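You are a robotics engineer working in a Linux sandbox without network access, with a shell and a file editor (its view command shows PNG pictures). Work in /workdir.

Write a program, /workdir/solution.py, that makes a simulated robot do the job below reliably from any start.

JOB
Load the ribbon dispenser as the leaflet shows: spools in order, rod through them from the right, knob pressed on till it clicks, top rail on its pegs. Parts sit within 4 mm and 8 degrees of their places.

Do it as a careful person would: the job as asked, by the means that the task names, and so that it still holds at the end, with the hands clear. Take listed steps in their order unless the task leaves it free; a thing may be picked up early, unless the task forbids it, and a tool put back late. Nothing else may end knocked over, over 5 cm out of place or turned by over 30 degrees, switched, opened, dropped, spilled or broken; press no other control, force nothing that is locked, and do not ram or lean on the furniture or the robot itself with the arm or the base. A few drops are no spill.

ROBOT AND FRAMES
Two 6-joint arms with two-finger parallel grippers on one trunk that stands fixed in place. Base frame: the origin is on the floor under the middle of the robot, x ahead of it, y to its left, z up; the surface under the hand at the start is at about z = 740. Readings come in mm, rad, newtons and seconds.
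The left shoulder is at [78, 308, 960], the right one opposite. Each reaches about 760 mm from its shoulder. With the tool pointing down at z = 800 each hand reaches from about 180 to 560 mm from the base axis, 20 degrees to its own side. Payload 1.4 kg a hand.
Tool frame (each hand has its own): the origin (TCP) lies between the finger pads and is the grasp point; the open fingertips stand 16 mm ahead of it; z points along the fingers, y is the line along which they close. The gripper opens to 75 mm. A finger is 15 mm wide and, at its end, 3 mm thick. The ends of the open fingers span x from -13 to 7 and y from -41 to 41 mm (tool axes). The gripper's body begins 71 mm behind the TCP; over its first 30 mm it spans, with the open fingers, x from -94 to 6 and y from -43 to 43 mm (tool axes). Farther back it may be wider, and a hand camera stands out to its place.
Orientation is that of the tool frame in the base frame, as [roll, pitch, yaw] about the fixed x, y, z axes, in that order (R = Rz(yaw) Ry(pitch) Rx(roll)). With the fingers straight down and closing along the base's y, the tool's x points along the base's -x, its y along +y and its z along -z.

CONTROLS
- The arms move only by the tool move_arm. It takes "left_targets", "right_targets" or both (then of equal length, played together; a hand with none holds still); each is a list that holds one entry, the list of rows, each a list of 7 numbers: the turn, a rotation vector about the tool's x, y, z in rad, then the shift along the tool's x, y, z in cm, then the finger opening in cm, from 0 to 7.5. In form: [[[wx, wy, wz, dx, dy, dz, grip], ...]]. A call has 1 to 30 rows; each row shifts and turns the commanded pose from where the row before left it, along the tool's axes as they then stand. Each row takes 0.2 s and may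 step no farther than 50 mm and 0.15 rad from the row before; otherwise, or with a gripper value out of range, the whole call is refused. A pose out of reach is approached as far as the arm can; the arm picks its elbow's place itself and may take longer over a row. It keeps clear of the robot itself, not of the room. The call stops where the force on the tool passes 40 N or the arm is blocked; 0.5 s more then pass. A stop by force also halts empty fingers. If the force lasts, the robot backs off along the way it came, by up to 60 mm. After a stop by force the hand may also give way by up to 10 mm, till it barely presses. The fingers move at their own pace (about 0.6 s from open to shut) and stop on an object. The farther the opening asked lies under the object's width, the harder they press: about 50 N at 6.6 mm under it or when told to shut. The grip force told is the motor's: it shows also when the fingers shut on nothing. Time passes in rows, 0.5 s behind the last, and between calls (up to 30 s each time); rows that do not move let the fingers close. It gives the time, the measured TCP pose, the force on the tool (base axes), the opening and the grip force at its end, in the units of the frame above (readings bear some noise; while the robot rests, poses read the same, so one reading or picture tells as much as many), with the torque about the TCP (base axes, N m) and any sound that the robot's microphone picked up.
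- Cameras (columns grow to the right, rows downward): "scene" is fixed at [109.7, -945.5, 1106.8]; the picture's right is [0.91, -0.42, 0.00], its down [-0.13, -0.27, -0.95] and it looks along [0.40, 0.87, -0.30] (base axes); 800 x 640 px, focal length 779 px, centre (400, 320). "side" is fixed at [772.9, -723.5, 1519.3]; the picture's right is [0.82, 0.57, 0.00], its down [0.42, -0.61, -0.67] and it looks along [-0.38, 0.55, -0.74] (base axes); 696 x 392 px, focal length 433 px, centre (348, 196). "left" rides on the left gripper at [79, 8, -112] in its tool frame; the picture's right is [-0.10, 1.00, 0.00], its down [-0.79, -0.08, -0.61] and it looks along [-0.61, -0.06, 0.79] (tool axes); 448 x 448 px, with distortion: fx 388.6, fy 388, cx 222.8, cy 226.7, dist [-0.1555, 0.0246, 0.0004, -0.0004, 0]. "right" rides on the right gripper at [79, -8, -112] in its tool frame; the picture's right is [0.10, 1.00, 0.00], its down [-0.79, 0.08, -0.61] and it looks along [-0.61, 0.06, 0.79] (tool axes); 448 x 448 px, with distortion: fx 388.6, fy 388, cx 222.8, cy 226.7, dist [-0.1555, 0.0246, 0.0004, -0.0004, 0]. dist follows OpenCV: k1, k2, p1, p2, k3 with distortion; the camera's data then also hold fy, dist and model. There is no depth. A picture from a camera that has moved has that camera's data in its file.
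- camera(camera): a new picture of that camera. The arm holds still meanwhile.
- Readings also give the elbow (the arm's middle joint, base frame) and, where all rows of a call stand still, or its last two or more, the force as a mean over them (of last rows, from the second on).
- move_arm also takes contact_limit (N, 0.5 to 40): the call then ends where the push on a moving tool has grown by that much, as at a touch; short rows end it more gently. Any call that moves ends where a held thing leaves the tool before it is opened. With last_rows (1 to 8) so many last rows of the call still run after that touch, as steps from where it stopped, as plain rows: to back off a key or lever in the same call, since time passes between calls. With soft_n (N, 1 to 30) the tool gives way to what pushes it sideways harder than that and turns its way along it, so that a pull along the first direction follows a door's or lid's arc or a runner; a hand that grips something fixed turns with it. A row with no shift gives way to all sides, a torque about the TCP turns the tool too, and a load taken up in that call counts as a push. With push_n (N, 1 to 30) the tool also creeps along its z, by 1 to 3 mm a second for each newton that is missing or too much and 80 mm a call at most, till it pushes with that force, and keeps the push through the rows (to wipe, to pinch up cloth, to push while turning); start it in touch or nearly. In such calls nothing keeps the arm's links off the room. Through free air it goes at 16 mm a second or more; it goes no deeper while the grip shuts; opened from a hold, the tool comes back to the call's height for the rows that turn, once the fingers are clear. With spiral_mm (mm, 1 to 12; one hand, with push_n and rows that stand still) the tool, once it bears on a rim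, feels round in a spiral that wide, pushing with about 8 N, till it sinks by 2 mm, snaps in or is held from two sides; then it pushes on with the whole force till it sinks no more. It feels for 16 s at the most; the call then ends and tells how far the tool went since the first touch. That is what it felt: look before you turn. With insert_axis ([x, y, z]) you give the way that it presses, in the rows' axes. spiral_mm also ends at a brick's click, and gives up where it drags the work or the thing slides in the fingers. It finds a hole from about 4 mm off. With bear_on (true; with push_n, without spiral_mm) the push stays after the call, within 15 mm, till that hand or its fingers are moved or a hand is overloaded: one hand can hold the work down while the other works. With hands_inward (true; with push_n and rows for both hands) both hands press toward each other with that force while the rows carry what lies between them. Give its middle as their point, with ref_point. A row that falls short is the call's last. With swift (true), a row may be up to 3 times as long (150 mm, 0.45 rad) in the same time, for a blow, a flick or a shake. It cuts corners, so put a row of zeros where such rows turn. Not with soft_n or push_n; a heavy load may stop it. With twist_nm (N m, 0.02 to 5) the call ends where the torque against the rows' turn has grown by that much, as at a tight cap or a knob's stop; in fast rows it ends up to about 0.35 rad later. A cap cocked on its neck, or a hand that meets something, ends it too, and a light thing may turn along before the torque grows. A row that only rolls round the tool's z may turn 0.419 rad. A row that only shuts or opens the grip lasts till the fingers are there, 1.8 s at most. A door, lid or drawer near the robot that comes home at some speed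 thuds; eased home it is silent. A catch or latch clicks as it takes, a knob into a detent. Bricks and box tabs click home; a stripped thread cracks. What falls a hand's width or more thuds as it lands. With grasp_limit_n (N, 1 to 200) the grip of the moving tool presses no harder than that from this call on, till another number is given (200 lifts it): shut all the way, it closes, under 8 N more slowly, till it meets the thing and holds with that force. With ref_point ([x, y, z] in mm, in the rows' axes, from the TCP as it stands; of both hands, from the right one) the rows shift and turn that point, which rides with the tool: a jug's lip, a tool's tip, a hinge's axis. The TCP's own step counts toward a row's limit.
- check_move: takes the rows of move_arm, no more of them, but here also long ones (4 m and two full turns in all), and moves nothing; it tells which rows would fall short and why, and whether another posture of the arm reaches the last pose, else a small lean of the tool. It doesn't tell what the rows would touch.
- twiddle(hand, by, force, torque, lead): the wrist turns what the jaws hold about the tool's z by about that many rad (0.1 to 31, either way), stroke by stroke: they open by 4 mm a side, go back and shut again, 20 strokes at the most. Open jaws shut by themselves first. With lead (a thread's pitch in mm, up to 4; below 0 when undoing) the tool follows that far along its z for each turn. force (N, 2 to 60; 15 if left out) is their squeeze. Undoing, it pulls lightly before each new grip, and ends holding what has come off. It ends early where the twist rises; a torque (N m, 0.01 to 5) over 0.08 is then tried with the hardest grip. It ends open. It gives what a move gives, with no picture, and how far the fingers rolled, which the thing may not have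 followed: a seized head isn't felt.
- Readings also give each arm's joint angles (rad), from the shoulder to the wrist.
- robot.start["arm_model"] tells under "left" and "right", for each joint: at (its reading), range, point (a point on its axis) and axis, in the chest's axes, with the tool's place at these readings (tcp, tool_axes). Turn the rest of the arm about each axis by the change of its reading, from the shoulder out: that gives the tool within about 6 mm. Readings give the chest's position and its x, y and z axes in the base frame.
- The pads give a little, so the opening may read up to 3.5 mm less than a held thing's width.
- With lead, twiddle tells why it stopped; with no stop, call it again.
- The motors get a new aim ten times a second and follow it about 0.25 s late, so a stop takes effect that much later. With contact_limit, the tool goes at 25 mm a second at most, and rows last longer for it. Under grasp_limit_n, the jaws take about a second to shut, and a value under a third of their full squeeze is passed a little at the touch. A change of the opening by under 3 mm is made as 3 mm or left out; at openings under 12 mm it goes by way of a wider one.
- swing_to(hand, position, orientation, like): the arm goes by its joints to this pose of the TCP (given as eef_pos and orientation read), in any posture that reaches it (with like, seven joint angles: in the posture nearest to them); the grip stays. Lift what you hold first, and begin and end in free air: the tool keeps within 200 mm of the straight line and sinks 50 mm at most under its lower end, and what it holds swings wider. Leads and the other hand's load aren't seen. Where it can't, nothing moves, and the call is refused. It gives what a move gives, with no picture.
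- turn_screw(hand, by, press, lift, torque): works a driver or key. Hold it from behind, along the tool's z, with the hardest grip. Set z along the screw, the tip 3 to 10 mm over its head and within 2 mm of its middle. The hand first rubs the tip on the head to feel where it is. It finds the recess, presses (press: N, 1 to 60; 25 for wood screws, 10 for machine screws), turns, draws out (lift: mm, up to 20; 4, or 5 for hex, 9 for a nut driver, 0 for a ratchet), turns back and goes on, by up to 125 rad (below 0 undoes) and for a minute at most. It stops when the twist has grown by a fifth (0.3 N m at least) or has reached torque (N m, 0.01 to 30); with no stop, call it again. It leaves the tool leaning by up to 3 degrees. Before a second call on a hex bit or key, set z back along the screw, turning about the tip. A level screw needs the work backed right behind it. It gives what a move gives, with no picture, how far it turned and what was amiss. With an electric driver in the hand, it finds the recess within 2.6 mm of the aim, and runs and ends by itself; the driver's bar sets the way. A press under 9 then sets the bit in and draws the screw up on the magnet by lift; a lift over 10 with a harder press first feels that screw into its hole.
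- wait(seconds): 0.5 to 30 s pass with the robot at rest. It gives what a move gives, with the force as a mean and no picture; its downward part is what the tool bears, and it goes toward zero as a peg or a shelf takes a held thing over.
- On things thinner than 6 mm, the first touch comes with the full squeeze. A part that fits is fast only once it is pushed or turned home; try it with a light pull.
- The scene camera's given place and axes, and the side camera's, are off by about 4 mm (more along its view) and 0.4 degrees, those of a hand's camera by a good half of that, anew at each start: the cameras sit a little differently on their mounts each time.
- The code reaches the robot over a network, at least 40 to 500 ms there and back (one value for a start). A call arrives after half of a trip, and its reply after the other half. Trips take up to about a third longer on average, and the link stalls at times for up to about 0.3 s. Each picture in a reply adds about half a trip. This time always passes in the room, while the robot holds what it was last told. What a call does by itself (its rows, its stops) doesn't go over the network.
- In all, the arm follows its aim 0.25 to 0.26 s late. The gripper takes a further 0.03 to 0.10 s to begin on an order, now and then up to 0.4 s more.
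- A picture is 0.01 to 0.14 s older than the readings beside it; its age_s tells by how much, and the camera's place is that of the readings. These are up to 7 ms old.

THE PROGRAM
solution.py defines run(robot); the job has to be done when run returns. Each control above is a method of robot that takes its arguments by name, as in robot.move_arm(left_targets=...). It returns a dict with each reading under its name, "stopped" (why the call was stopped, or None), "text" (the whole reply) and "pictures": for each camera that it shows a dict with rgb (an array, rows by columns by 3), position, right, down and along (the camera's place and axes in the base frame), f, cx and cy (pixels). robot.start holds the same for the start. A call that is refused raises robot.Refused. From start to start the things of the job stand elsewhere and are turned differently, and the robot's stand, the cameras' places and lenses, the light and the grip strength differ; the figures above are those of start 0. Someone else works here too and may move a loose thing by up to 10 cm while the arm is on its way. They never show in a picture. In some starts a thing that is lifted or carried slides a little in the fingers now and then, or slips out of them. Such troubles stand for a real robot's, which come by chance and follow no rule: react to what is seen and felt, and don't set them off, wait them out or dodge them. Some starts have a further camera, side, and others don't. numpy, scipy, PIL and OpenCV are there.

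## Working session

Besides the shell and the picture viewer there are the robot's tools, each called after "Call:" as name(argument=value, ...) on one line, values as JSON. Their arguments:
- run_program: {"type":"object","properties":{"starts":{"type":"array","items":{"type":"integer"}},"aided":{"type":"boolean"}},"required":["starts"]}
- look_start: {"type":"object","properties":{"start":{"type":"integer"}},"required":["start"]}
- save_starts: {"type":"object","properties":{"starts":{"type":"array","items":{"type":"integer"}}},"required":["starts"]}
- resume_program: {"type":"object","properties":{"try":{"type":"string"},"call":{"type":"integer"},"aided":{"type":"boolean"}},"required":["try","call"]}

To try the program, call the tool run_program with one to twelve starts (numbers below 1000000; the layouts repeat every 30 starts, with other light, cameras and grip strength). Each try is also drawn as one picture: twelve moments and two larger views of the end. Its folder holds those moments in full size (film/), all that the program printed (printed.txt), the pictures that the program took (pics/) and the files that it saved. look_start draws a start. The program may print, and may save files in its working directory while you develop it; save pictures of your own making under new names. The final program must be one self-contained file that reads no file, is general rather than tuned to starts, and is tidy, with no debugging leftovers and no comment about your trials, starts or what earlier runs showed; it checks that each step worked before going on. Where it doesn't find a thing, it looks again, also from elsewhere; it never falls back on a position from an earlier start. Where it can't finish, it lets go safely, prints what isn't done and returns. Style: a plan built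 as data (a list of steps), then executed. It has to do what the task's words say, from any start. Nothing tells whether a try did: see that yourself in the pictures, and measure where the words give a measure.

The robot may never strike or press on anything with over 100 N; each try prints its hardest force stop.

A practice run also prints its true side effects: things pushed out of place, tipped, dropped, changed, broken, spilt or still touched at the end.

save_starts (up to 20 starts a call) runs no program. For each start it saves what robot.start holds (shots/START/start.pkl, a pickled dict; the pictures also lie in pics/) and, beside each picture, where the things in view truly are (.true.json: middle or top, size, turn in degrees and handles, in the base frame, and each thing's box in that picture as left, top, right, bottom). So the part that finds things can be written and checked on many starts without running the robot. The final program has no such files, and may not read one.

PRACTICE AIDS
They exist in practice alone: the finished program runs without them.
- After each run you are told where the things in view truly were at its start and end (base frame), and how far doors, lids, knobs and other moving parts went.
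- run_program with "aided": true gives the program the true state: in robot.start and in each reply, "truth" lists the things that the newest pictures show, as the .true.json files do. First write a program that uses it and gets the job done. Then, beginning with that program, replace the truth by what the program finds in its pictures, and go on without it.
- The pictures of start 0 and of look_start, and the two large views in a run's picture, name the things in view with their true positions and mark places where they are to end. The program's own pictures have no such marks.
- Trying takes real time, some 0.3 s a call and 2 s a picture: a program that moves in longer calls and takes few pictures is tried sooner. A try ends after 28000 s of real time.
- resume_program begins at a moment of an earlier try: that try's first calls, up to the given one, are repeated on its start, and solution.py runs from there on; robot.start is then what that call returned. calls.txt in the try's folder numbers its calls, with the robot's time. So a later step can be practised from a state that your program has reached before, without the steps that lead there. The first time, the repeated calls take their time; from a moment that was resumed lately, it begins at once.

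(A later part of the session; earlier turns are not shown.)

```bash
cd /workdir && cat src/a_geometry.py src/b_vision.py
```

```text
"""Loads the ribbon dispenser: six spools, the rod, the knob and the top rail.

All planning is done in the frame of the project board (origin in the middle of its top, x away from the
robot, y to the left, z up; mm and rad).  The grid printed on the board tells the true pose of a hand in
every picture, and the parts are measured by fitting models of them to the same pictures.
"""
from dataclasses import dataclass, field

import cv2
import numpy as np
from scipy.spatial.transform import Rotation

X, Y, Z = np.eye(3)
DEG = np.pi / 180


class Trouble(Exception):
    """A step did not work out; the text tells what was seen or felt."""


# ---------------------------------------------------------------------------------------------- poses

def turn(rotvec):
    return Rotation.from_rotvec(rotvec).as_matrix()


def rotvec(R):
    return Rotation.from_matrix(R).as_rotvec()


def pose(p=(0, 0, 0), R=None):
    T = np.eye(4)
    T[:3, 3] = p
    if R is not None:
        T[:3, :3] = R
    return T


def flat_pose(x, y, z, yaw=0.0):
    return pose((x, y, z), turn(Z * yaw))


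def inverse(T):
    return pose(-T[:3, :3].T @ T[:3, 3], T[:3, :3].T)


def apply(T, points):
    return np.asarray(points, float) @ T[:3, :3].T + T[:3, 3]


def nudged(T, step):
    """T shifted by step[:3] and turned about its own origin by step[3:], both in the outer axes."""
    return pose(T[:3, 3] + step[:3], turn(step[3:]) @ T[:3, :3])


def shifted(T, shift):
    return pose(T[:3, 3] + shift, T[:3, :3])


def gap(A, B):
    """The step that nudges A into B."""
    return np.r_[B[:3, 3] - A[:3, 3], rotvec(B[:3, :3] @ A[:3, :3].T)]


def yaw_of(T):
    return np.arctan2(-T[0, 1], T[1, 1])


def wrapped(angle, period=2 * np.pi):
    return (angle + period / 2) % period - period / 2


def norm(v):
    return float(np.linalg.norm(v))


def unit(v):
    return v / np.maximum(np.linalg.norm(v, axis=-1, keepdims=True), 1e-12)


# --------------------------------------------------------------------------------------------- shapes

@dataclass
class Box:
    low: tuple
    high: tuple
    colour: str = None
    drawn: bool = True

    def edges(self, eye, spacing):
        low, high = np.array(self.low, float), np.array(self.high, float)
        for k in range(3):
            i, j = (k + 1) % 3, (k + 2) % 3
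            along = spread(low[k] + 1.5, high[k] - 1.5, spacing)
            for a in (low[i], high[i]):
                for b in (low[j], high[j]):
                    points = np.zeros((len(along), 3))
                    points[:, k], points[:, i], points[:, j] = along, a, b
                    yield points, np.tile(np.eye(3)[k], (len(along), 1))

    def blocks(self, points, eye):
        way = eye - points
        way = np.where(np.abs(way) < 1e-9, 1e-9, way)
        a, b = (np.array(self.low) + 0.15 - points) / way, (np.array(self.high) - 0.15 - points) / way
        return np.minimum(np.maximum(a, b).min(1), 1) > np.maximum(np.minimum(a, b).max(1), 0)

    def surface(self, spacing):
        for k in range(3):
            i, j = (k + 1) % 3, (k + 2) % 3
            a, b = np.meshgrid(*(spread(self.low[m], self.high[m], spacing) for m in (i, j)))
            for level, side in ((self.low[k], -1), (self.high[k], 1)):
                points = np.zeros((a.size, 3))
                points[:, i], points[:, j], points[:, k] = a.ravel(), b.ravel(), level
                yield points, np.tile(side * np.eye(3)[k], (a.size, 1))


@dataclass
class Round:
    """A cylinder, or with end_radius a cone, along one of the axes; without length, a circle on a face."""
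    centre: tuple
    axis: int
    length: float
    radius: float
    colour: str = None
    end_radius: float = None
    rims: tuple = (-1, 1)
    drawn: bool = True

    def ring(self, angles):
        out = np.zeros((len(angles), 3))
        out[:, (self.axis + 1) % 3], out[:, (self.axis + 2) % 3] = np.cos(angles), np.sin(angles)
        return out

    def radius_at(self, along):
        if self.end_radius is None:
            return self.radius + 0 * along
        return self.radius + (self.end_radius - self.radius) * (along / self.length + 0.5)

    def edges(self, eye, spacing):
        axis, centre = np.eye(3)[self.axis], np.array(self.centre, float)
        for side in self.rims if self.length else (0,):
            along = side * self.length / 2
            radius = self.radius_at(along)
            out = self.ring(spread(0, 2 * np.pi, min(spacing / radius, 0.4)))
            yield centre + along * axis + radius * out, np.cross(axis, out)
        a, b = np.roll(eye - centre, -self.axis)[1:]
        if self.length > 4 and np.hypot(a, b) > self.radius + 1:
            along = spread(1 - self.length / 2, self.length / 2 - 1, spacing)[:, None]
            half = np.arccos(self.radius / np.hypot(a, b))
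            for out in self.ring(np.arctan2(b, a) + np.array([half, -half])):
                yield centre + along * axis + self.radius_at(along) * out, np.tile(axis, (len(along), 1))

    def blocks(self, points, eye):
        if not self.length:
            return np.zeros(len(points), bool)
        start, way = (np.roll(v, -self.axis, 1) for v in (points - self.centre, eye - points))
        half = self.length / 2 - 0.15
        ends = (np.array([-half, half]) - start[:, :1]) / np.where(np.abs(way[:, :1]) < 1e-9, 1e-9, way[:, :1])
        first, last = np.maximum(ends.min(1), 0), np.minimum(ends.max(1), 1)
        nearest = -(start[:, 1:] * way[:, 1:]).sum(1) / np.maximum((way[:, 1:] ** 2).sum(1), 1e-9)
        at = start + np.clip(nearest, first, last)[:, None] * way
        return (first < last) & (np.hypot(at[:, 1], at[:, 2]) < self.radius_at(at[:, 0]) - 0.15)

    def surface(self, spacing):
        axis, out = np.eye(3)[self.axis], self.ring(spread(0, 2 * np.pi, min(spacing / self.radius, 0.9)))
        for along in spread(-self.length / 2, self.length / 2, spacing):
            normals = out if self.length else np.tile(axis * np.sign(self.centre[self.axis]), (len(out), 1))
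            yield self.centre + along * axis + self.radius_at(along) * out, normals


def spread(low, high, spacing):
    """The middles of equal stretches, about spacing long, between low and high."""
    count = max(1, round((high - low) / spacing))
    return low + (np.arange(count) + 0.5) * (high - low) / count


def hidden(points, eye, things):
    """Which points the things, as (shapes, pose) pairs, hide from the eye."""
    out = np.zeros(len(points), bool)
    for shapes, T in things:
        local, local_eye = apply(inverse(T), points), apply(inverse(T), eye)
        for shape in shapes:
            out |= shape.blocks(local, local_eye)
    return out


# ------------------------------------------------------------------------------ the parts and the hand

BOARD_HALF = np.array([160.0, 380.0])
BOARD_TOP = 746.0
GRID = 25.4

AXIS_HEIGHT = 40.6
PLATE_INSIDE, PLATE_OUTSIDE, PLATE_TOP = 79.5, 91.5, 74.0
PEG_PLACE, PEG_TOP = 85.5, 87.0
SLOT_PITCH, DIVIDER_TOP = 27.0, 30.0
SPOOL_RADIUS = 25.0
ROD_TIP, ROD_SHOULDER, ROD_GRIP = 110.0, -90.0, -101.0

ALL_CHANNELS = np.eye(3, dtype=np.float32)
REDNESS = np.float32([[1.0], [-0.5], [-0.5]])


@dataclass
class Model:
    """A part, with its long axis along y.  Its edges are sought in the given mix of colour channels."""
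    name: str
    shapes: list
    colour: str
    spacing: float
    channels: np.ndarray = field(default_factory=lambda: ALL_CHANNELS)


def spool_model(colour):
    shapes = [Round((0, 0, 0), 1, 19.2, 23.5, colour, rims=())]
    for side in (-1, 1):
        shapes += [Round((0, side * 10.35, 0), 1, 1.4, SPOOL_RADIUS, "wood"),
                   Round((0, side * 11.06, 0), 1, 0, 22.5, "wood", drawn=False),
                   Round((0, side * 11.06, 0), 1, 0, 7.8)]
    return Model(f"{colour} spool", shapes, colour, 3.5)


def dispenser_model():
    shapes = [Box((-40, -95, 0), (40, 95, 13.6), "cream")]
    shapes += [Box((-29.8, k * SLOT_PITCH - 1.35, 13.6), (29.8, k * SLOT_PITCH + 1.35, 29.6), "wood")
               for k in range(-2, 3)]
    for side in (-1, 1):
        near, far = sorted((side * PLATE_INSIDE, side * PLATE_OUTSIDE))
        shapes += [Box((-31.9, near, 13.6), (31.9, far, 73.8), "cream"),
                   Round((0, side * PEG_PLACE, 79), 2, 10, 3, rims=()),
                   Round((0, near, AXIS_HEIGHT), 1, 0, 9.5), Round((0, far, AXIS_HEIGHT), 1, 0, 9.5),
                   Round((side * 18, 0, 18), 1, 2 * PLATE_INSIDE, 4, "wood", rims=())]
    return Model("dispenser", shapes, "cream", 5.0)


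DISPENSER = dispenser_model()
ROD = Model("rod", [Round((0, -99, 0), 1, 18, 10.7, "black"), Round((0, 3, 0), 1, 186, 4, "wood", rims=()),
                    Round((0, 104, 0), 1, 8, 2.8, "wood", rims=()), Round((0, 109.6, 0), 1, 0, 1.7),
                    Round((0, -110, 0), 1, 0, 8.5)], "wood", 3.0)
KNOB = Model("knob", [Round((0, 0, 0), 1, 16, 11, "red"), Round((0, -10, 0), 1, 0, 9),
                      Round((0, 10, 0), 1, 0, 9)], "red", 2.0, REDNESS)
RAIL = Model("rail", [Box((-14, -98, -4.5), (14, 98, 4.5), "red"), Round((0, -PEG_PLACE, 4.5), 2, 0, 3.5),
                      Round((0, PEG_PLACE, 4.5), 2, 0, 3.5)], "red", 3.0, REDNESS)

# A finger's outline as its hand's camera sees it, from the wedge round the tip to the back of the finger:
# tool x, distance outward from the gripping face, tool z.
FINGER = np.array([(-60, 2.6, -41), (-41.0, 1.75, -24.1), (-26.8, 0.8, -8.7), (-19.4, 0.3, -1.2),
                   (-12.7, 0.2, 7.0), (-5.2, 0.25, 15.5), (5.5, 0.2, 15.9), (6.3, 2.8, 14.9), (6.3, 5.3, 2.2),
                   (6.3, 8.5, -14.0), (6.3, 10.3, -19.0), (6.3, 15.1, -30.6), (6.3, 21.8, -45.8),
                   (6.3, 27, -57), (6.3, 27, -75), (-40, 3, -70)])


def finger(side, opening):
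    return FINGER * (1, side, 1) + side * opening / 2 * Y


@dataclass
class FingerEnds:
    opening: float
    drawn: bool = True
    colour: str = None

    def edges(self, eye, spacing):
        for side in (-1, 1):
            corners = finger(side, self.opening)[1:13]
            for a, b in zip(corners, corners[1:]):
                share = spread(0, 1, spacing / norm(b - a))[:, None]
                yield a + share * (b - a), np.tile(unit(b - a), (len(share), 1))

    def blocks(self, points, eye):
        return np.zeros(len(points), bool)


# ------------------------------------------------------------------------------------------- pictures

# log(R/G) and log(B/G) against the board's grey, their spreads, and the range of log brightness.
COLOURS = {
    "cream": (0.09, -0.13, 0.06, 0.07, -0.9, 9), "wood": (0.22, -0.32, 0.08, 0.11, -1.2, 9),
    "red": (1.2, 0.06, 0.4, 0.2, -9, 9), "pink": (0.43, 0.08, 0.13, 0.1, -0.45, 9),
    "green": (-0.32, -0.46, 0.18, 0.18, -9, 9), "blue": (-0.23, 0.42, 0.15, 0.18, -9, 9),
    "yellow": (0.24, -1.15, 0.15, 0.35, -9, 9), "white": (0.06, -0.07, 0.07, 0.08, 0.1, 9),
    "black": (0.09, -0.05, 0.09, 0.1, -9, -0.3),
}


class View:
    """A picture with its camera.  T is the camera's pose, first as told and then in the board's frame."""

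    def __init__(self, picture):
        self.rgb = np.asarray(picture["rgb"], np.float32)
        self.size = np.array(self.rgb.shape[1::-1])
        self.focal = np.array([picture["f"], picture.get("fy", picture["f"])], float)
        self.centre = np.array([picture["cx"], picture["cy"]]) - 0.5
        self.dist = np.array(picture.get("dist", np.zeros(5)), float)
        axes = np.array([picture["right"], picture["down"], picture["along"]]).T
        self.T = pose(picture["position"], turn(rotvec(axes)))
        self.clear = np.ones(self.rgb.shape[:2], bool)
        self.grey = np.log([140.0, 140.0, 140.0])
        self.maps = {}

    @property
    def eye(self):
        return self.T[:3, 3]

    def pixels(self, local):
        x, y = (local[..., k] / np.maximum(local[..., 2], 1) for k in (0, 1))
        k1, k2, p1, p2, k3 = self.dist
        r = np.minimum(x * x + y * y, 1.5)
        radial = 1 + r * (k1 + r * (k2 + r * k3))
        return np.stack([x * radial + 2 * p1 * x * y + p2 * (r + 2 * x * x),
                         y * radial + p1 * (r + 2 * y * y) + 2 * p2 * x * y], -1) * self.focal + self.centre

    def project(self, points):
        """The pixels of points, and which of them lie in the picture and clear of the camera's own hand."""
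        local = (points - self.eye) @ self.T[:3, :3]
        uv = self.pixels(local)
        inside = (local[..., 2] > 30) & (uv > 4).all(-1) & (uv < self.size - 5).all(-1)
        return uv, inside & self.pick(self.clear, uv)

    def pick(self, image, uv):
        at = np.clip(uv + 0.5, 0, self.size - 1).astype(int)
        return image[at[..., 1], at[..., 0]]

    def rays(self, uv):
        K = np.array([[self.focal[0], 0, self.centre[0]], [0, self.focal[1], self.centre[1]], [0, 0, 1]])
        flat = cv2.undistortPointsIter(np.asarray(uv, float).reshape(-1, 1, 2), K, self.dist, None, None,
                                       (cv2.TERM_CRITERIA_COUNT, 12, 0))[:, 0]
        return np.c_[flat, np.ones(len(flat))]

    def mask_hand(self, mount, opening):
        """Marks the pixels that the camera's own hand covers."""
        covered = np.zeros(self.clear.shape, np.uint8)
        body = np.array([(x, y, z) for x, z in ((-12, -61), (20, -100)) for y in np.linspace(-70, 70, 8)])
        body[8:] = body[:7:-1]
        for outline in (finger(-1, opening), finger(1, opening), body):
            cv2.fillPoly(covered, [np.round(self.pixels(apply(inverse(mount), outline))).astype(np.int32)], 1)
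        self.clear = cv2.dilate(covered, np.ones((9, 9))) == 0

    def balance(self):
        """Takes the board's colour as the reference for all others."""
        spots = np.mgrid[-150:151:8, -370:371:8, 0:1].reshape(3, -1).T
        uv, ok = self.project(spots)
        if ok.sum() > 30:
            logs = np.log(self.pick(cv2.blur(self.rgb, (3, 3)), uv[ok]) + 10)
            tint = logs - logs.mean(1, keepdims=True)
            bluest = tint[:, 2] - tint[:, 0] >= np.percentile(tint[:, 2] - tint[:, 0], 50)
            self.grey = np.median(tint[bluest], 0) + np.percentile(logs[bluest].mean(1), 60)
            self.maps = {}

    def likeness(self, colour):
        """How much each pixel looks like the named colour, from 0 to 1."""
        if colour not in self.maps:
            logs = np.log(cv2.GaussianBlur(self.rgb, (0, 0), 0.8) + 10) - self.grey
            a, b, spread_a, spread_b, darkest, brightest = COLOURS[colour]
            level = logs.mean(2)
            far = (((logs[..., 0] - logs[..., 1] - a) / spread_a) ** 2
                   + ((logs[..., 2] - logs[..., 1] - b) / spread_b) ** 2
                   + ((level - np.clip(level, darkest, brightest)) / 0.12) ** 2)
            self.maps[colour] = (1 / (1 + (far / 2.5) ** 3)).astype(np.float32)
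        return self.maps[colour]


# ------------------------------------------------------------------- a camera's pose from the board's grid

def grid_marks(view):
    """Points on thin, faintly bright lines, and the lines' directions there."""
    level = np.log(view.rgb.mean(2) + 20)
    angles = np.arange(12) * np.pi / 12
    rows, columns = np.mgrid[-10:11, -10:11]
    ridge, offset = [], []
    for c, s in zip(np.cos(angles), np.sin(angles)):
        kernel = np.exp(-(columns * c + rows * s) ** 2 / 1.6 - (rows * c - columns * s) ** 2 / 32)
        smooth = cv2.filter2D(level, -1, kernel / kernel.sum(), borderType=cv2.BORDER_REPLICATE)
        a, b, near_a, near_b = (cv2.warpAffine(smooth, np.float32([[1, 0, -d * c], [0, 1, -d * s]]),
                                               level.shape[::-1], borderMode=cv2.BORDER_REPLICATE)
                                for d in (3, -3, 1, -1))
        ridge.append(smooth - (a + b) / 2 - np.abs(a - b) / 2)
        offset.append((near_a - near_b) / 2 / np.maximum(2 * smooth - near_a - near_b, 1e-6))
    ridge = np.array(ridge)
    best = ridge.argmax(0)
    offset = np.take_along_axis(np.array(offset), best[None], 0)[0]
    soft = cv2.GaussianBlur(view.rgb, (0, 0), 1.5)
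    plain = cv2.morphologyEx(np.log(soft.mean(2) + 20), cv2.MORPH_GRADIENT, np.ones((7, 7))) < 0.22
    grain = cv2.blur(np.abs(cv2.GaussianBlur(level, (0, 0), 0.8) - cv2.GaussianBlur(level, (0, 0), 2)), (21, 21))
    ok = ((ridge.max(0) > np.clip(1.6 * grain, 0.012, 0.024)) & (np.abs(offset) < 0.6) & plain & view.clear
          & (np.ptp(soft, axis=2) < 0.25 * (soft.max(2) + 10)))
    ok[:5] = ok[-5:] = ok[:, :5] = ok[:, -5:] = False
    _, labels, stats, _ = cv2.connectedComponentsWithStats(ok.astype(np.uint8))
    v, u = np.nonzero(ok & (stats[:, 2:4].max(1) >= 9)[labels])
    best = best[v, u]
    before, top, after = (ridge[(best + k) % 12, v, u] for k in (-1, 0, 1))
    angle = angles[best] + np.pi / 24 * (after - before) / np.maximum(2 * top - before - after, 1e-6)
    across = np.c_[np.cos(angles[best]), np.sin(angles[best])]
    return np.c_[u, v] + offset[v, u, None] * across, np.c_[-np.sin(angle), np.cos(angle)]


def level_with_grid(T, planes):
    """Turns the camera till the planes through its marks hold the grid's two directions."""
    for scale in (0.15, 0.1, 0.07, 0.05, 0.04, 0.03, 0.03):
        normals = planes @ T[:3, :3].T
        family = np.abs(normals[:, :2]).argmin(1)
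        error = normals[np.arange(len(normals)), family]
        J, weight = np.cross(normals, np.eye(3)[family]), 1 / (1 + (error / scale) ** 2) ** 2
        step = -np.linalg.solve(J.T @ (J * weight[:, None]) + 0.3 * np.eye(3), J.T @ (weight * error))
        T = nudged(T, np.r_[0, 0, 0, step])
    return T


def phase_with_grid(T, rays, family):
    """Sets the camera's height and shift so that the marks fall on grid lines."""
    heights, trials = T[2, 3] + np.arange(-25, 25, 1.5), []
    for lean in np.mgrid[0:1, 0:1, 0:1, -1:2, -1:2, 0:1].reshape(6, -1).T * 0.01:
        leaned = nudged(T, lean)
        way = rays @ leaned[:3, :3].T
        slope = way[np.arange(len(way)), family] / -way[:, 2]
        waves = np.array([np.exp(2j * np.pi / GRID * heights[:, None] * slope[family == k]).sum(1) for k in (0, 1)])
        best = np.abs(waves).sum(0).argmax()
        shift = wrapped(-np.angle(waves[:, best]) / (2 * np.pi) * GRID - T[:2, 3], GRID)
        trials.append((np.abs(waves[:, best]).sum(), shifted(leaned, np.r_[shift, heights[best] - T[2, 3]])))
    return max(trials, key=lambda trial: trial[0])[1]


def snap_to_grid(view, T, rays, family, prior, information):
    """Least squares of the marks against the grid; gives the pose, its information and the marks that agree."""
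    index = np.arange(len(rays))
    for scale in (4, 3, 2, 1.5, 1, 0.7, 0.7, 0.7):
        way = rays @ T[:3, :3].T
        reach = -T[2, 3] / way[:, 2]
        normal = np.eye(3)[family]
        normal[:, 2] = -way[index, family] / way[:, 2]
        pixel = view.focal[0] / reach / np.linalg.norm(normal, axis=1)
        error = wrapped(T[family, 3] + way[index, family] * reach, GRID) * pixel
        J = np.c_[normal, np.cross(way * reach[:, None], normal)] * pixel[:, None]
        weight = 0.5 / (1 + (error / scale) ** 2) ** 2
        H = J.T @ (J * weight[:, None]) + information
        T = nudged(T, np.linalg.solve(H, information @ gap(T, prior) - J.T @ (weight * error)))
    return T, H, np.abs(error) < 1


def outline_points(inset):
    """Points round the board, inset from its edge, and the axis that each one's edge lies across."""
    points, across = [], []
    for axis in (0, 1):
        for side in (-1, 1):
            along = spread(25 - BOARD_HALF[1 - axis], BOARD_HALF[1 - axis] - 25, 8)[:, None]
            points.append(side * (BOARD_HALF[axis] - inset) * np.eye(3)[axis] + along * np.eye(3)[1 - axis])
            across += [axis] * len(along)
    return np.vstack(points), np.array(across)


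def outline_votes(view, shifts):
    """For each shift of the board, which points of its outline show dark board inside and light table outside."""
    level = cv2.GaussianBlur(view.rgb.mean(2), (0, 0), 1)
    (inner, inner_ok), (outer, outer_ok) = (view.project(outline_points(inset)[0] + shifts[:, None])
                                            for inset in (5, -9))
    inner, outer = view.pick(level, inner), view.pick(level, outer)
    return inner_ok & outer_ok & (outer > 1.3 * inner) & (inner > 45)


def pose_from_grid(view, covariance):
    """Corrects view.T by the grid.  Gives the covariance left, or None where too little of the grid shows."""
    prior, information = view.T, np.linalg.inv(covariance)
    uv, direction = grid_marks(view)
    if len(uv) < 120:
        return None
    rays = view.rays(uv)
    planes = unit(np.cross(rays, view.rays(uv + direction)))
    fits = []
    for afresh in (False, True):
        T = level_with_grid(prior, planes) if afresh else prior
        normals, way = np.abs(planes @ T[:3, :3].T), rays @ T[:3, :3].T
        spots = T[:2, 3] - way[:, :2] * T[2, 3] / np.minimum(way[:, 2:], -0.1)
        usable = (normals[:, :2].min(1) < 0.15) & (way[:, 2] < -0.25) & (np.abs(spots) < BOARD_HALF + 20).all(1)
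        family = normals[usable, :2].argmax(1)
        if usable.sum() < 100:
            continue
        if afresh:
            T = phase_with_grid(T, rays[usable], family)
        T, H, agree = snap_to_grid(view, T, rays[usable], family, T, 0.05 * information)
        if agree.mean() > 0.55 and min(agree[family == k].sum() for k in (0, 1)) > 25:
            fits.append((agree.sum(), T, H, rays[usable], family))
        if agree.mean() > 0.85 and fits:
            break
    if not fits:
        return None
    _, view.T, H, rays, family = max(fits, key=lambda fit: fit[0])
    cells = GRID * np.mgrid[-2:3, -2:3, 0:1].reshape(3, -1).T
    misses = gap(prior, view.T) + np.c_[cells, 0 * cells]
    doubt = np.einsum("ij,jk,ik->i", misses, np.linalg.inv(covariance + np.linalg.inv(H)), misses)
    cell = cells[(doubt - np.minimum(outline_votes(view, -cells).sum(1), 200) / 2).argmin()]
    T, H, agree = snap_to_grid(view, shifted(view.T, cell), rays, family, prior, information)
    view.T = T if agree.mean() > 0.5 else prior
    return np.linalg.inv(H) if agree.mean() > 0.5 else None


def find_board(view):
    """The board's pose in the base frame from a fixed camera's picture, or None."""
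    told, trials = view.T, []
    shifts = np.mgrid[250:620:6, -350:250:6, 0:1].reshape(3, -1).T
    across = outline_points(0)[1]
    for yaw in np.arange(-12, 13, 1.5) * DEG:
        frame = flat_pose(0, 0, BOARD_TOP, yaw)
        view.T = inverse(frame) @ told
        votes = outline_votes(view, shifts)
        score = np.sqrt(votes[:, across == 0].sum(1)) + np.sqrt(votes[:, across == 1].sum(1))
        trials.append((score.max(), frame @ pose(shifts[score >= score.max() - 0.05].mean(0))))
    view.T = told
    score, board = max(trials, key=lambda trial: trial[0])
    return board if score > 9 else None


# ---------------------------------------------------------------------------------- finding and measuring

def colour_samples(model, eye):
    """Points that should show each of the model's colours to this eye, and points beside the model."""
    groups, beside = {}, []
    alone = [(model.shapes, np.eye(4))]
    for shape in model.shapes:
        if shape.colour:
            points, normals = (np.vstack(part) for part in zip(*shape.surface(2 * model.spacing)))
            facing = (unit(eye - points) * normals).sum(1)
            groups.setdefault(shape.colour, []).append(points[facing > 0.3])
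            beside.append((points + 6 * normals)[np.abs(facing) < 0.5])
    groups = {colour: np.vstack(points) for colour, points in groups.items()}
    groups = {colour: points[~hidden(points, eye, alone)] for colour, points in groups.items()}
    beside = np.vstack(beside)
    groups[None] = beside[~hidden(beside + 300 * unit(beside - eye), eye, alone)]
    return {colour: points[::1 + len(points) // 70] for colour, points in groups.items() if len(points)}


def colour_scores(model, views, R, centres):
    """How well the model, turned by R and put at each of the centres, matches the colours in the views."""
    sums, counts = {}, {}
    for view in views:
        for colour, points in colour_samples(model, (view.eye - centres.mean(0)) @ R).items():
            uv, ok = view.project((centres[:, None] + points @ R.T).astype(np.float32))
            sums[colour] = sums.get(colour, 0) + (view.pick(view.likeness(colour or model.colour), uv) * ok).mean(1)
            counts[colour] = counts.get(colour, 0) + ok.mean(1)
    shares = {colour: sums[colour] / np.maximum(counts[colour], 0.6) for colour in sums}
    beside = shares.pop(None, 0)
    return np.prod(list(shares.values()), axis=0) ** (1 / len(shares)) * (1 - 0.8 * beside)


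def search(model, views, turns, height, middle, half, step):
    """The best colour match among the turns and the places within half of middle: (score, pose)."""
    centres = np.array([(middle[0] + x, middle[1] + y, height) for x in spread(-half[0], half[0], step)
                        for y in spread(-half[1], half[1], step)])
    tiles = np.floor((centres[:, :2] - centres[0, :2]) / 170) @ (1, 100)
    trials = []
    for tile in np.unique(tiles):
        part = centres[tiles == tile]
        for R in turns:
            scores = colour_scores(model, views, R, part)
            trials.append((scores.max(), pose(part[scores >= 0.98 * scores.max()].mean(0), R)))
    return max(trials, key=lambda trial: trial[0])


def edge_offsets(view, image, uv, normals, reach):
    """How far along each normal the picture's nearest clear edge lies, and whether there is one."""
    steps = np.arange(-reach - 1, reach + 1.01, 0.5)
    profile = 0
    for aside in (-1, 0, 1):
        at = ((uv + aside * normals[:, ::-1] * (1, -1))[:, None] + steps[:, None] * normals[:, None]).astype("f4")
        profile = profile + np.atleast_3d(cv2.remap(image, at[..., 0], at[..., 1], cv2.INTER_LINEAR)) / 3
    slope = np.linalg.norm(profile[:, 2:] - profile[:, :-2], axis=2)
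    before, top, after = slope[:, :-2], slope[:, 1:-1], slope[:, 2:]
    merit = ((top >= after) & (top > before) & (top > 8)) * np.minimum(top, 40)
    merit = merit * np.exp(-1.5 * (steps[2:-2] / reach) ** 2)
    best = (np.arange(len(uv)), merit.argmax(1))
    fraction = (after - before)[best] / 4 / np.maximum((2 * top - before - after)[best], 1e-3)
    return steps[2:-2][best[1]] + fraction, merit[best] > 0


@dataclass
class Fit:
    T: np.ndarray
    support: float
    points: int


def fit_edges(model, views, guess, freedom, axes=np.eye(3), others=(), reach=8):
    """Moves the model from the guess till its edges lie on those in the views.

    freedom tells how far the guess may be off along and about the given axes; others may hide the model.
    """
    basis = np.kron(np.eye(2), axes)
    information = basis @ np.diag(1 / np.square(freedom)) @ basis.T
    images = [view.rgb @ model.channels for view in views]
    T, error, count = guess, np.zeros(0), 0
    for span in [r for r in (16, 12, 8, 6, 4, 3, 2, 2) if r <= reach]:
        rows, offsets, count = [], [], 0
        for view, image in zip(views, images):
            eye = apply(inverse(T), view.eye)
            points, tangents = (np.vstack(part) for part in zip(
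                *(edge for shape in model.shapes if shape.drawn for edge in shape.edges(eye, model.spacing))))
            points, tangents = apply(T, points), tangents @ T[:3, :3].T
            uv, ok = view.project(points)
            ok &= ~hidden(points, view.eye, [(model.shapes, T), *others])
            if ok.any():
                points, uv = points[ok], uv[ok]
                normals = unit(view.project(points + 0.1 * tangents[ok])[0] - uv)[:, ::-1] * (1, -1)
                pull = np.stack([((view.project(points + 0.1 * e)[0] - uv) * normals).sum(1) for e in np.eye(3)], 1)
                offset, found = edge_offsets(view, image, uv, normals, span)
                rows.append(10 * np.c_[pull, np.cross(points - T[:3, 3], pull)][found])
                offsets.append(offset[found])
                count += ok.sum()
        if not rows:
            return Fit(guess, 0.0, 0)
        J, offset, step = np.vstack(rows), np.concatenate(offsets), np.zeros(6)
        for scale in np.array([1.0, 0.6, 0.4, 0.3, 0.3]) * span:
            weight = 0.5 / (1 + ((offset - J @ step) / scale) ** 2) ** 2
            step = np.linalg.solve(J.T @ (J * weight[:, None]) + information,
                                   J.T @ (weight * offset) + information @ gap(T, guess))
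        T, error = nudged(T, step), offset - J @ step
    return Fit(T, float((np.abs(error) < 1).sum() / max(count, 1)), int(count))


def camera_mount(view, told, opening):
    """Where a hand's camera truly sits in its tool frame, from the outline of the fingers; or None."""
    placed, clear = view.T, view.clear
    view.T, view.clear = told, np.ones_like(clear)
    model = Model("fingers", [FingerEnds(opening)], "black", 1.0)
    fits = [fit_edges(model, [view], pose(shift), [4, 4, 4, 0.003, 0.003, 0.003], reach=12)
            for shift in np.vstack([np.zeros(3), 4 * np.eye(3), -4 * np.eye(3)])]
    view.T, view.clear = placed, clear
    best = max(fits, key=lambda fit: fit.support)
    return inverse(best.T) @ told if best.support > 0.6 else None
```

```bash
cd /workdir && cat src/exp_base.py tools/build.sh tools/dbg.py tools/t_scene.py tools/t_mount.py tools/calib1.py tools/kin.py; cat solution.py | tail -70; ls runs runs/004_start0 | head -40
```

```text
import numpy as np, pickle, time
from scipy.spatial.transform import Rotation as Rot
def pose_of(r,h):
    T=np.eye(4);T[:3,:3]=Rot.from_euler('xyz',r[h+'_orientation']).as_matrix();T[:3,3]=r[h+'_eef_pos'];return T
def down(p,yaw=0,pitch=0,roll=0):
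    T=np.eye(4);T[:3,:3]=Rot.from_euler('z',yaw,degrees=True).as_matrix()@np.diag([-1,1,-1.])@Rot.from_euler('yx',[pitch,roll],degrees=True).as_matrix();T[:3,3]=p;return T
def rows_to(A,B,grip,step=30,turn=0.12):
    d=B[:3,3]-A[:3,3];w=Rot.from_matrix(A[:3,:3].T@B[:3,:3]).as_rotvec()
    n=int(max(1,np.ceil(np.linalg.norm(d)/step),np.ceil(np.linalg.norm(w)/turn)))
    rows=[]
    for i in range(n):
        R=A[:3,:3]@Rot.from_rotvec(w*i/n).as_matrix()
        rows.append([*map(float,w/n),*map(float,R.T@d/n/10),grip])
    return rows
class Kin:
    def __init__(s,m,chest):
        s.at=np.array(m['at']);s.rng=np.array(m['range']);s.pt=np.array(m['point'])+chest;s.ax=np.array(m['axis'])
        s.T0=np.eye(4);s.T0[:3,:3]=Rot.from_matrix(np.array(m['tool_axes']).T).as_matrix();s.T0[:3,3]=np.array(m['tcp'])+chest
        s.idx=[i for i in range(7) if np.linalg.norm(s.ax[i])>0.5]
    def fk(s,q,jac=False):
        R=np.eye(3);t=np.zeros(3);A=[];P=[]
        for i in s.idx:
            a=s.ax[i]/np.linalg.norm(s.ax[i]);A.append(R@a);P.append(R@s.pt[i]+t)
            r=Rot.from_rotvec(a*(q[i]-s.at[i])).as_matrix()
            t=R@(s.pt[i]-r@s.pt[i])+t;R=R@r
        T=np.eye(4);T[:3,:3]=R@s.T0[:3,:3];T[:3,3]=R@s.T0[:3,3]+t
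        if jac:
            J=np.array([np.r_[np.cross(a,T[:3,3]-p),a] for a,p in zip(A,P)]).T
            return T,J,np.array(P)
        return T
    def ik(s,T,q0=None,n=60):
        q=(s.at if q0 is None else q0).copy()
        W=np.r_[1,1,1,200,200,200.]
        for _ in range(n):
            F,J,_P=s.fk(q,True)
            e=np.r_[T[:3,3]-F[:3,3],Rot.from_matrix(T[:3,:3]@F[:3,:3].T).as_rotvec()]*W
            if np.linalg.norm(e)<0.05:break
            J=J*W[:,None]
            d=np.linalg.solve(J.T@J+25*np.eye(6),J.T@e);d*=min(1,0.4/np.abs(d).max())
            q[s.idx]+=d;q=np.clip(q,s.rng[:,0]+0.08,s.rng[:,1]-0.08)
        return q,np.linalg.norm(e)
#!/bin/bash
# usage: build.sh [extra files]  -> /workdir/solution.py and /workdir/tools/lib.py
cd /workdir; cat src/[a-e]_*.py > tools/lib.py; cat tools/lib.py "$@" > solution.py; python3 -m py_compile solution.py
from lib import *
import pickle,json,glob,sys,time
np.set_printoptions(precision=2,suppress=True,linewidth=170)
def draw(v,things,sc=2,col=(0,255,0),gamma=1):
    im=cv2.resize((255*(v.rgb[:,:,::-1]/255)**gamma).astype('u1'),None,fx=sc,fy=sc,interpolation=cv2.INTER_CUBIC)
    for m,T in things:
        P=np.vstack([p for s in m.shapes if s.drawn for p,_ in s.edges(apply(inverse(T),v.eye),m.spacing*.7)]);P=apply(T,P);P=P[~hidden(P,v.eye,[(a.shapes,b) for a,b in things])]
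        uv,ok=v.project(P)
        for u in uv[ok]: cv2.circle(im,(int((u[0]+.5)*sc),int((u[1]+.5)*sc)),1 if sc>1.5 else 0,col,-1)
    return im
def tile(ims,cols,out='/workdir/tmp/a.png'):
    h=max(i.shape[0] for i in ims);w=max(i.shape[1] for i in ims);M=np.zeros((-(-len(ims)//cols)*h,cols*w,3),'u1')
    for k,i in enumerate(ims): r,c=divmod(k,cols);M[r*h:r*h+i.shape[0],c*w:c*w+i.shape[1]]=i
    cv2.imwrite(out,M)
def read_pose(r,h): return pose(r[h+'_eef_pos'],Rotation.from_euler('xyz',r[h+'_orientation']).as_matrix())
def tpose(t,z=None):
    T=flat_pose(*t['centre'],np.radians(t['yaw']+90))
    if z is not None:T[2,3]=z
    return T
def shot(s):
    st=pickle.load(open(f'/workdir/shots/{s}/start.pkl','rb'));th={}
    for f in glob.glob(f'/workdir/shots/{s}/pics/*.true.json'):
        for t in json.load(open(f))['things']:th[t['name']]=t
    return st,th
U=np.array([1,1,1,57.3,57.3,57.3])
from dbg import *
for s in range(30):
    st,th=shot(s);t0=time.time();v=View(st['pictures']['scene']);B=find_board(v);Bt=tpose(th['grey project board'],746)
    if B is None: print(s,'no board');continue
    t1=time.time();told=v.T;v.T=inverse(B)@told
    arm=np.kron(np.eye(2),np.eye(3));arm[:3,3:]=np.cross(v.eye,np.eye(3))
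    c=pose_from_grid(v,arm@np.diag(np.square([7,7,4,.01,.01,.02]))@arm.T+np.diag(np.square([4,4,4,.005,.005,.005])));v.balance();t2=time.time()
    sc,T=search(DISPENSER,[v],[turn(Z*a*DEG) for a in range(0,180,12)],0,(0,0),(150,200),8)
    sc2,T=search(DISPENSER,[v],[turn(Z*a*DEG)@T[:3,:3] for a in range(-8,9,4)],0,T[:2,3],(12,12),3)
    f=fit_edges(DISPENSER,[v],T,[10,10,.3,.003,.003,.1],reach=6);Tt=inverse(Bt)@tpose(th['ribbon dispenser'],746)
    print(s,(gap(Bt,B)*U)[[0,1,5]],'grid',c is not None,(gap(inverse(Bt)@told,v.T)*U),'disp %.2f %.2f'%(sc,sc2),T[:2,3]-Tt[:2,3],f.T[:2,3]-Tt[:2,3],'%.1f sup %.2f'%(wrapped(yaw_of(f.T)-yaw_of(Tt),np.pi)/DEG,f.support),'t %.1f %.1f %.1f'%(t1-t0,t2-t1,time.time()-t2))
from dbg import *
D=[];ims=[]
for s in range(30):
    st,th=shot(s)
    for h in('left','right'):
        v=View(st['pictures'][h]);told=inverse(read_pose(st,h))@v.T;m=camera_mount(v,told,st[h+'_grip_width'])
        if m is None: print(s,h,'none');continue
        D.append(np.r_[gap(told,m)*U,told[:3,3],m[:3,3]]*[1,1,1,1,1,1,1,(1,-1)[h=='right'],1,1,(1,-1)[h=='right'],1])
        if s in(0,7):
            v.T=m;im=draw(v,[(Model('f',[FingerEnds(st[h+'_grip_width'])],None,2),np.eye(4))],1);v.mask_hand(m,st[h+'_grip_width']);im[cv2.Canny(v.clear.astype('u1')*255,50,100)>0]=(0,0,255);ims.append(im)
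D=np.array(D);print(len(D),D.mean(0),'\n',D.std(0));tile(ims,4)
from grid1 import *
sys.path.insert(0,'/workdir/src')
from exp_base import Kin,pose_of
res=pickle.load(open('/workdir/tmp/gridres.pkl','rb'))
def refit(e,pitch):
    r,k,X=e['obs'];i=np.arange(len(r));T=e['T'].copy()
    for _ in range(3):
        D=r@T[:3,:3].T;s=-T[2,3]/D[:,2];P=T[:3,3]+D*s[:,None];er=P[i,k]-X*pitch[k]
        g=np.eye(3)[k];g[:,2]=-D[i,k]/D[:,2];J=np.c_[g,np.cross(D*s[:,None],g)];px=e['f'][0]/s/np.linalg.norm(g,axis=1);er*=px;J*=px[:,None]
        d=-np.linalg.lstsq(J,er,rcond=None)[0];T[:3,3]+=d[:3];T[:3,:3]=rotm(d[3:])@T[:3,:3]
    return T
def skew(v): return np.array([[0,-v[2],v[1]],[v[2],0,-v[0]],[-v[1],v[0],0]])
DATA={}
for run in res:
    log=pickle.load(open(run+'/log.pkl','rb'));st=log[0]['start'];B=board_T(st['truth'])
    for h in('left','right'):
        K=Kin(st['arm_model'][h],np.array(st['chest position']));L=[]
        for e in res[run]:
            if e['h']!=h or e['n']<1200 or e['n']<.8*e['m']:continue
            Tt=B@refit(e,np.array([25.4,25.4]));Tr=B@e['T0'];M=pose_of(e['r'],h);X=np.linalg.inv(M)@Tr
            Mt=Tt@np.linalg.inv(X);F,J,P=K.fk(e['q'],True)
            y=np.r_[Mt[:3,3]-M[:3,3],Rot.from_matrix(Mt[:3,:3]@M[:3,:3].T).as_rotvec()]
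            w=Bi=B[:3,:3].T@y[:3];w[:2]-=np.round(w[:2]/25.4)*25.4*(abs(w[:2])>17);y[:3]=B[:3,:3]@w
            qc=K.ik(log[e['i']]['cmd'],e['q'])[0]
            L.append(dict(y=y,M=M,J=J,P=P,q=e['q'],F=F,X=X,qc=qc,T=Tt,i=e['i']))
        DATA[run,h]=L
pickle.dump(DATA,open('/workdir/tmp/kindata.pkl','wb'))
def feats(d,which):
    M,J,P=d['M'],d['J'],d['P'];R=M[:3,:3];p=M[:3,3];F=[];S=[]
    if 'b' in which: F.append(np.block([[np.eye(3),-skew(p-[400,0,746])],[np.zeros((3,3)),np.eye(3)]]));S+=[5,5,5,.01,.01,.01]
    if 'j' in which: F.append(J);S+=[.03]*6
    if 'h' in which: F.append(np.block([[R,R*0],[R*0,R]]));S+=[3,3,3,.03,.03,.03]
    if 'g' in which:
        A=J[3:].T;tau=np.array([np.cross(p-P[i],[0,0,-1])@A[i] for i in range(6)])/400;F.append(J*tau);S+=[.02]*6
    if 's' in which: F.append(J*np.sign(d['qc']-d['q'])[[0,1,3,4,5,6]]);S+=[.005]*6
    return np.hstack(F),np.array(S)
Wn=1/np.array([.5,.5,.5,.002,.002,.002])
if __name__=='__main__':
  for key,L in DATA.items():
    Y=np.array([d['y'] for d in L]);print(key,len(L),'mean',Y.mean(0)*[1,1,1,57.3,57.3,57.3],'sd',Y.std(0)*[1,1,1,57.3,57.3,57.3],'fk-read',np.abs([d['F'][:3,3]-d['M'][:3,3] for d in L]).max())
    for which in('bh','bj','bjh','bjhg','bjhs','bjhgs'):
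        A=np.vstack([feats(d,which)[0]*Wn[:,None] for d in L]);S=feats(L[0],which)[1];y=(Y*Wn).ravel()
        x=np.linalg.solve(A.T@A+np.diag(1/S**2),A.T@y);r=((y-A@x).reshape(-1,6)/Wn)
        print('  ',which.ljust(6),r.std(0)*[1,1,1,57.3,57.3,57.3],(x*np.where(S<1,57.3,1)).round(1).tolist() if which=='bjhgs' else '')
import numpy as np,pickle
from scipy.spatial.transform import Rotation as Rot
st=pickle.load(open('/workdir/shots/0/start.pkl','rb'))
class Kin:
    def __init__(s,m,chest):
        s.at=np.array(m['at']);s.rng=np.array(m['range']);s.pt=np.array(m['point'])+chest;s.ax=np.array(m['axis'])
        s.T0=np.eye(4);s.T0[:3,:3]=Rot.from_matrix(np.array(m['tool_axes']).T).as_matrix();s.T0[:3,3]=np.array(m['tcp'])+chest
        s.idx=[i for i in range(7) if np.linalg.norm(s.ax[i])>0.5]
    def fk(s,q,jac=False):
        R=np.eye(3);t=np.zeros(3);A=[];P=[]
        for i in s.idx:
            a=s.ax[i]/np.linalg.norm(s.ax[i]);A.append(R@a);P.append(R@s.pt[i]+t)
            r=Rot.from_rotvec(a*(q[i]-s.at[i])).as_matrix()
            t=R@(s.pt[i]-r@s.pt[i])+t;R=R@r
        T=np.eye(4);T[:3,:3]=R@s.T0[:3,:3];T[:3,3]=R@s.T0[:3,3]+t
        if jac:
            J=np.array([np.r_[np.cross(a,T[:3,3]-p),a] for a,p in zip(A,P)]).T
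            return T,J,np.array(P)
        return T
    def ik(s,T,q0=None,n=60):
        q=(s.at if q0 is None else q0).copy()
        W=np.r_[1,1,1,200,200,200.]
        for _ in range(n):
            F,J,_P=s.fk(q,True)
            e=np.r_[T[:3,3]-F[:3,3],Rot.from_matrix(T[:3,:3]@F[:3,:3].T).as_rotvec()]*W
            if np.linalg.norm(e)<0.05:break
            J=J*W[:,None]
            d=np.linalg.solve(J.T@J+25*np.eye(6),J.T@e);d*=min(1,0.4/np.abs(d).max())
            q[s.idx]+=d;q=np.clip(q,s.rng[:,0],s.rng[:,1])
        return q,np.linalg.norm(e)
K={h:Kin(st['arm_model'][h],np.array(st['chest position'])) for h in('left','right')}
def down(p,yaw=0,pitch=0,roll=0):
    T=np.eye(4);T[:3,:3]=Rot.from_euler('z',yaw,degrees=True).as_matrix()@np.diag([-1,1,-1.])@Rot.from_euler('yx',[pitch,roll],degrees=True).as_matrix();T[:3,3]=p;return T
if __name__=='__main__':
    for z in (775,800,870,930):
      for yaw in (0,90,-90):
        print('right z',z,'yaw',yaw)
        for x in range(700,150,-50):
            print(x,''.join('#' if K['right'].ik(down([x,y,z],yaw))[1]<0.5 else '.' for y in range(400,-651,-50)))
    rows=[]
    for i in range(n):
        R=A[:3,:3]@Rot.from_rotvec(w*i/n).as_matrix()
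        rows.append([*map(float,w/n),*map(float,R.T@d/n/10),grip])
    return rows
class Kin:
    def __init__(s,m,chest):
        s.at=np.array(m['at']);s.rng=np.array(m['range']);s.pt=np.array(m['point'])+chest;s.ax=np.array(m['axis'])
        s.T0=np.eye(4);s.T0[:3,:3]=Rot.from_matrix(np.array(m['tool_axes']).T).as_matrix();s.T0[:3,3]=np.array(m['tcp'])+chest
        s.idx=[i for i in range(7) if np.linalg.norm(s.ax[i])>0.5]
    def fk(s,q,jac=False):
        R=np.eye(3);t=np.zeros(3);A=[];P=[]
        for i in s.idx:
            a=s.ax[i]/np.linalg.norm(s.ax[i]);A.append(R@a);P.append(R@s.pt[i]+t)
            r=Rot.from_rotvec(a*(q[i]-s.at[i])).as_matrix()
            t=R@(s.pt[i]-r@s.pt[i])+t;R=R@r
        T=np.eye(4);T[:3,:3]=R@s.T0[:3,:3];T[:3,3]=R@s.T0[:3,3]+t
        if jac:
            J=np.array([np.r_[np.cross(a,T[:3,3]-p),a] for a,p in zip(A,P)]).T
            return T,J,np.array(P)
        return T
    def ik(s,T,q0=None,n=60):
        q=(s.at if q0 is None else q0).copy()
        W=np.r_[1,1,1,200,200,200.]
        for _ in range(n):
            F,J,_P=s.fk(q,True)
            e=np.r_[T[:3,3]-F[:3,3],Rot.from_matrix(T[:3,:3]@F[:3,:3].T).as_rotvec()]*W
            if np.linalg.norm(e)<0.05:break
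            J=J*W[:,None]
            d=np.linalg.solve(J.T@J+25*np.eye(6),J.T@e);d*=min(1,0.4/np.abs(d).max())
            q[s.idx]+=d;q=np.clip(q,s.rng[:,0]+0.08,s.rng[:,1]-0.08)
        return q,np.linalg.norm(e)
def run(robot):
    log=[];rng=np.random.default_rng(int(abs(robot.start['left_eef_pos'][0])*10))
    cmd={h:pose_of(robot.start,h) for h in('left','right')}
    home=dict(cmd)
    K={h:Kin(robot.start['arm_model'][h],np.array(robot.start['chest position'])) for h in cmd}
    th={t['name']:t for t in robot.start['truth']} if isinstance(robot.start['truth'],list) else None
    if th is None: print(robot.start['truth']); th={t['name']:t for t in robot.start['truth']['things']}
    b=np.array(th['grey project board']['centre'][:2]);d=np.array(th['ribbon dispenser']['centre'][:2])
    def go(h,T,grip=7.5,pic=True):
        rows=rows_to(cmd[h],T,grip)
        while rows:
            r=robot.move_arm(**{h+'_targets':[rows[:30]]});rows=rows[30:]
        cmd[h]=T
        if r['stopped']: print('STOP',r['stopped'])
        c=robot.camera(camera=h) if pic else None
        log.append(dict(h=h,cmd=T,r=r,c=c,grip=grip))
    log.append(dict(h=None,start=robot.start))
    go('right',down([300,-400,950],0),pic=False)
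    for h,sg in(('left',1),('right',-1)):
        for g in(7.5,5.0,2.2,0,7.5):
            go(h,cmd[h],g,pic=False);go(h,cmd[h],g)
        n=0
        while n<26:
            p=np.r_[b+[rng.uniform(-110,110),sg*rng.uniform(-60,330)],0]
            near=np.linalg.norm(p[:2]-d)<190 or h=='left'
            p[2]=rng.uniform(870,920) if near else rng.uniform(820,900)
            T=down(p,-sg*rng.choice([0,60,90,90,90])+rng.uniform(-10,10),-rng.uniform(-10,35),rng.uniform(-8,8))
            if K[h].ik(T)[1]>0.5: continue
            mid=cmd[h].copy();mid[2,3]=max(mid[2,3],880)
            if K[h].ik(mid)[1]<0.5: go(h,mid,pic=False)
            T2=T.copy();T2[2,3]=max(T[2,3],880)
            if K[h].ik(T2)[1]>0.5: continue
            if T2[2,3]>T[2,3]: go(h,T2,pic=False)
            go(h,T);n+=1
        mid=cmd[h].copy();mid[2,3]=max(mid[2,3],890);go(h,mid,pic=False)
        go(h,down([280,sg*420,950],0),pic=False)
    for c in('scene',): log.append(dict(h=c,c=robot.camera(camera=c)))
    pickle.dump(log,open('log.pkl','wb'))
runs:
003_start0
004_start0
004_start18
004_start5

runs/004_start0:
calls.txt
film
film.png
log.pkl
pics
printed.txt
solution.py
```

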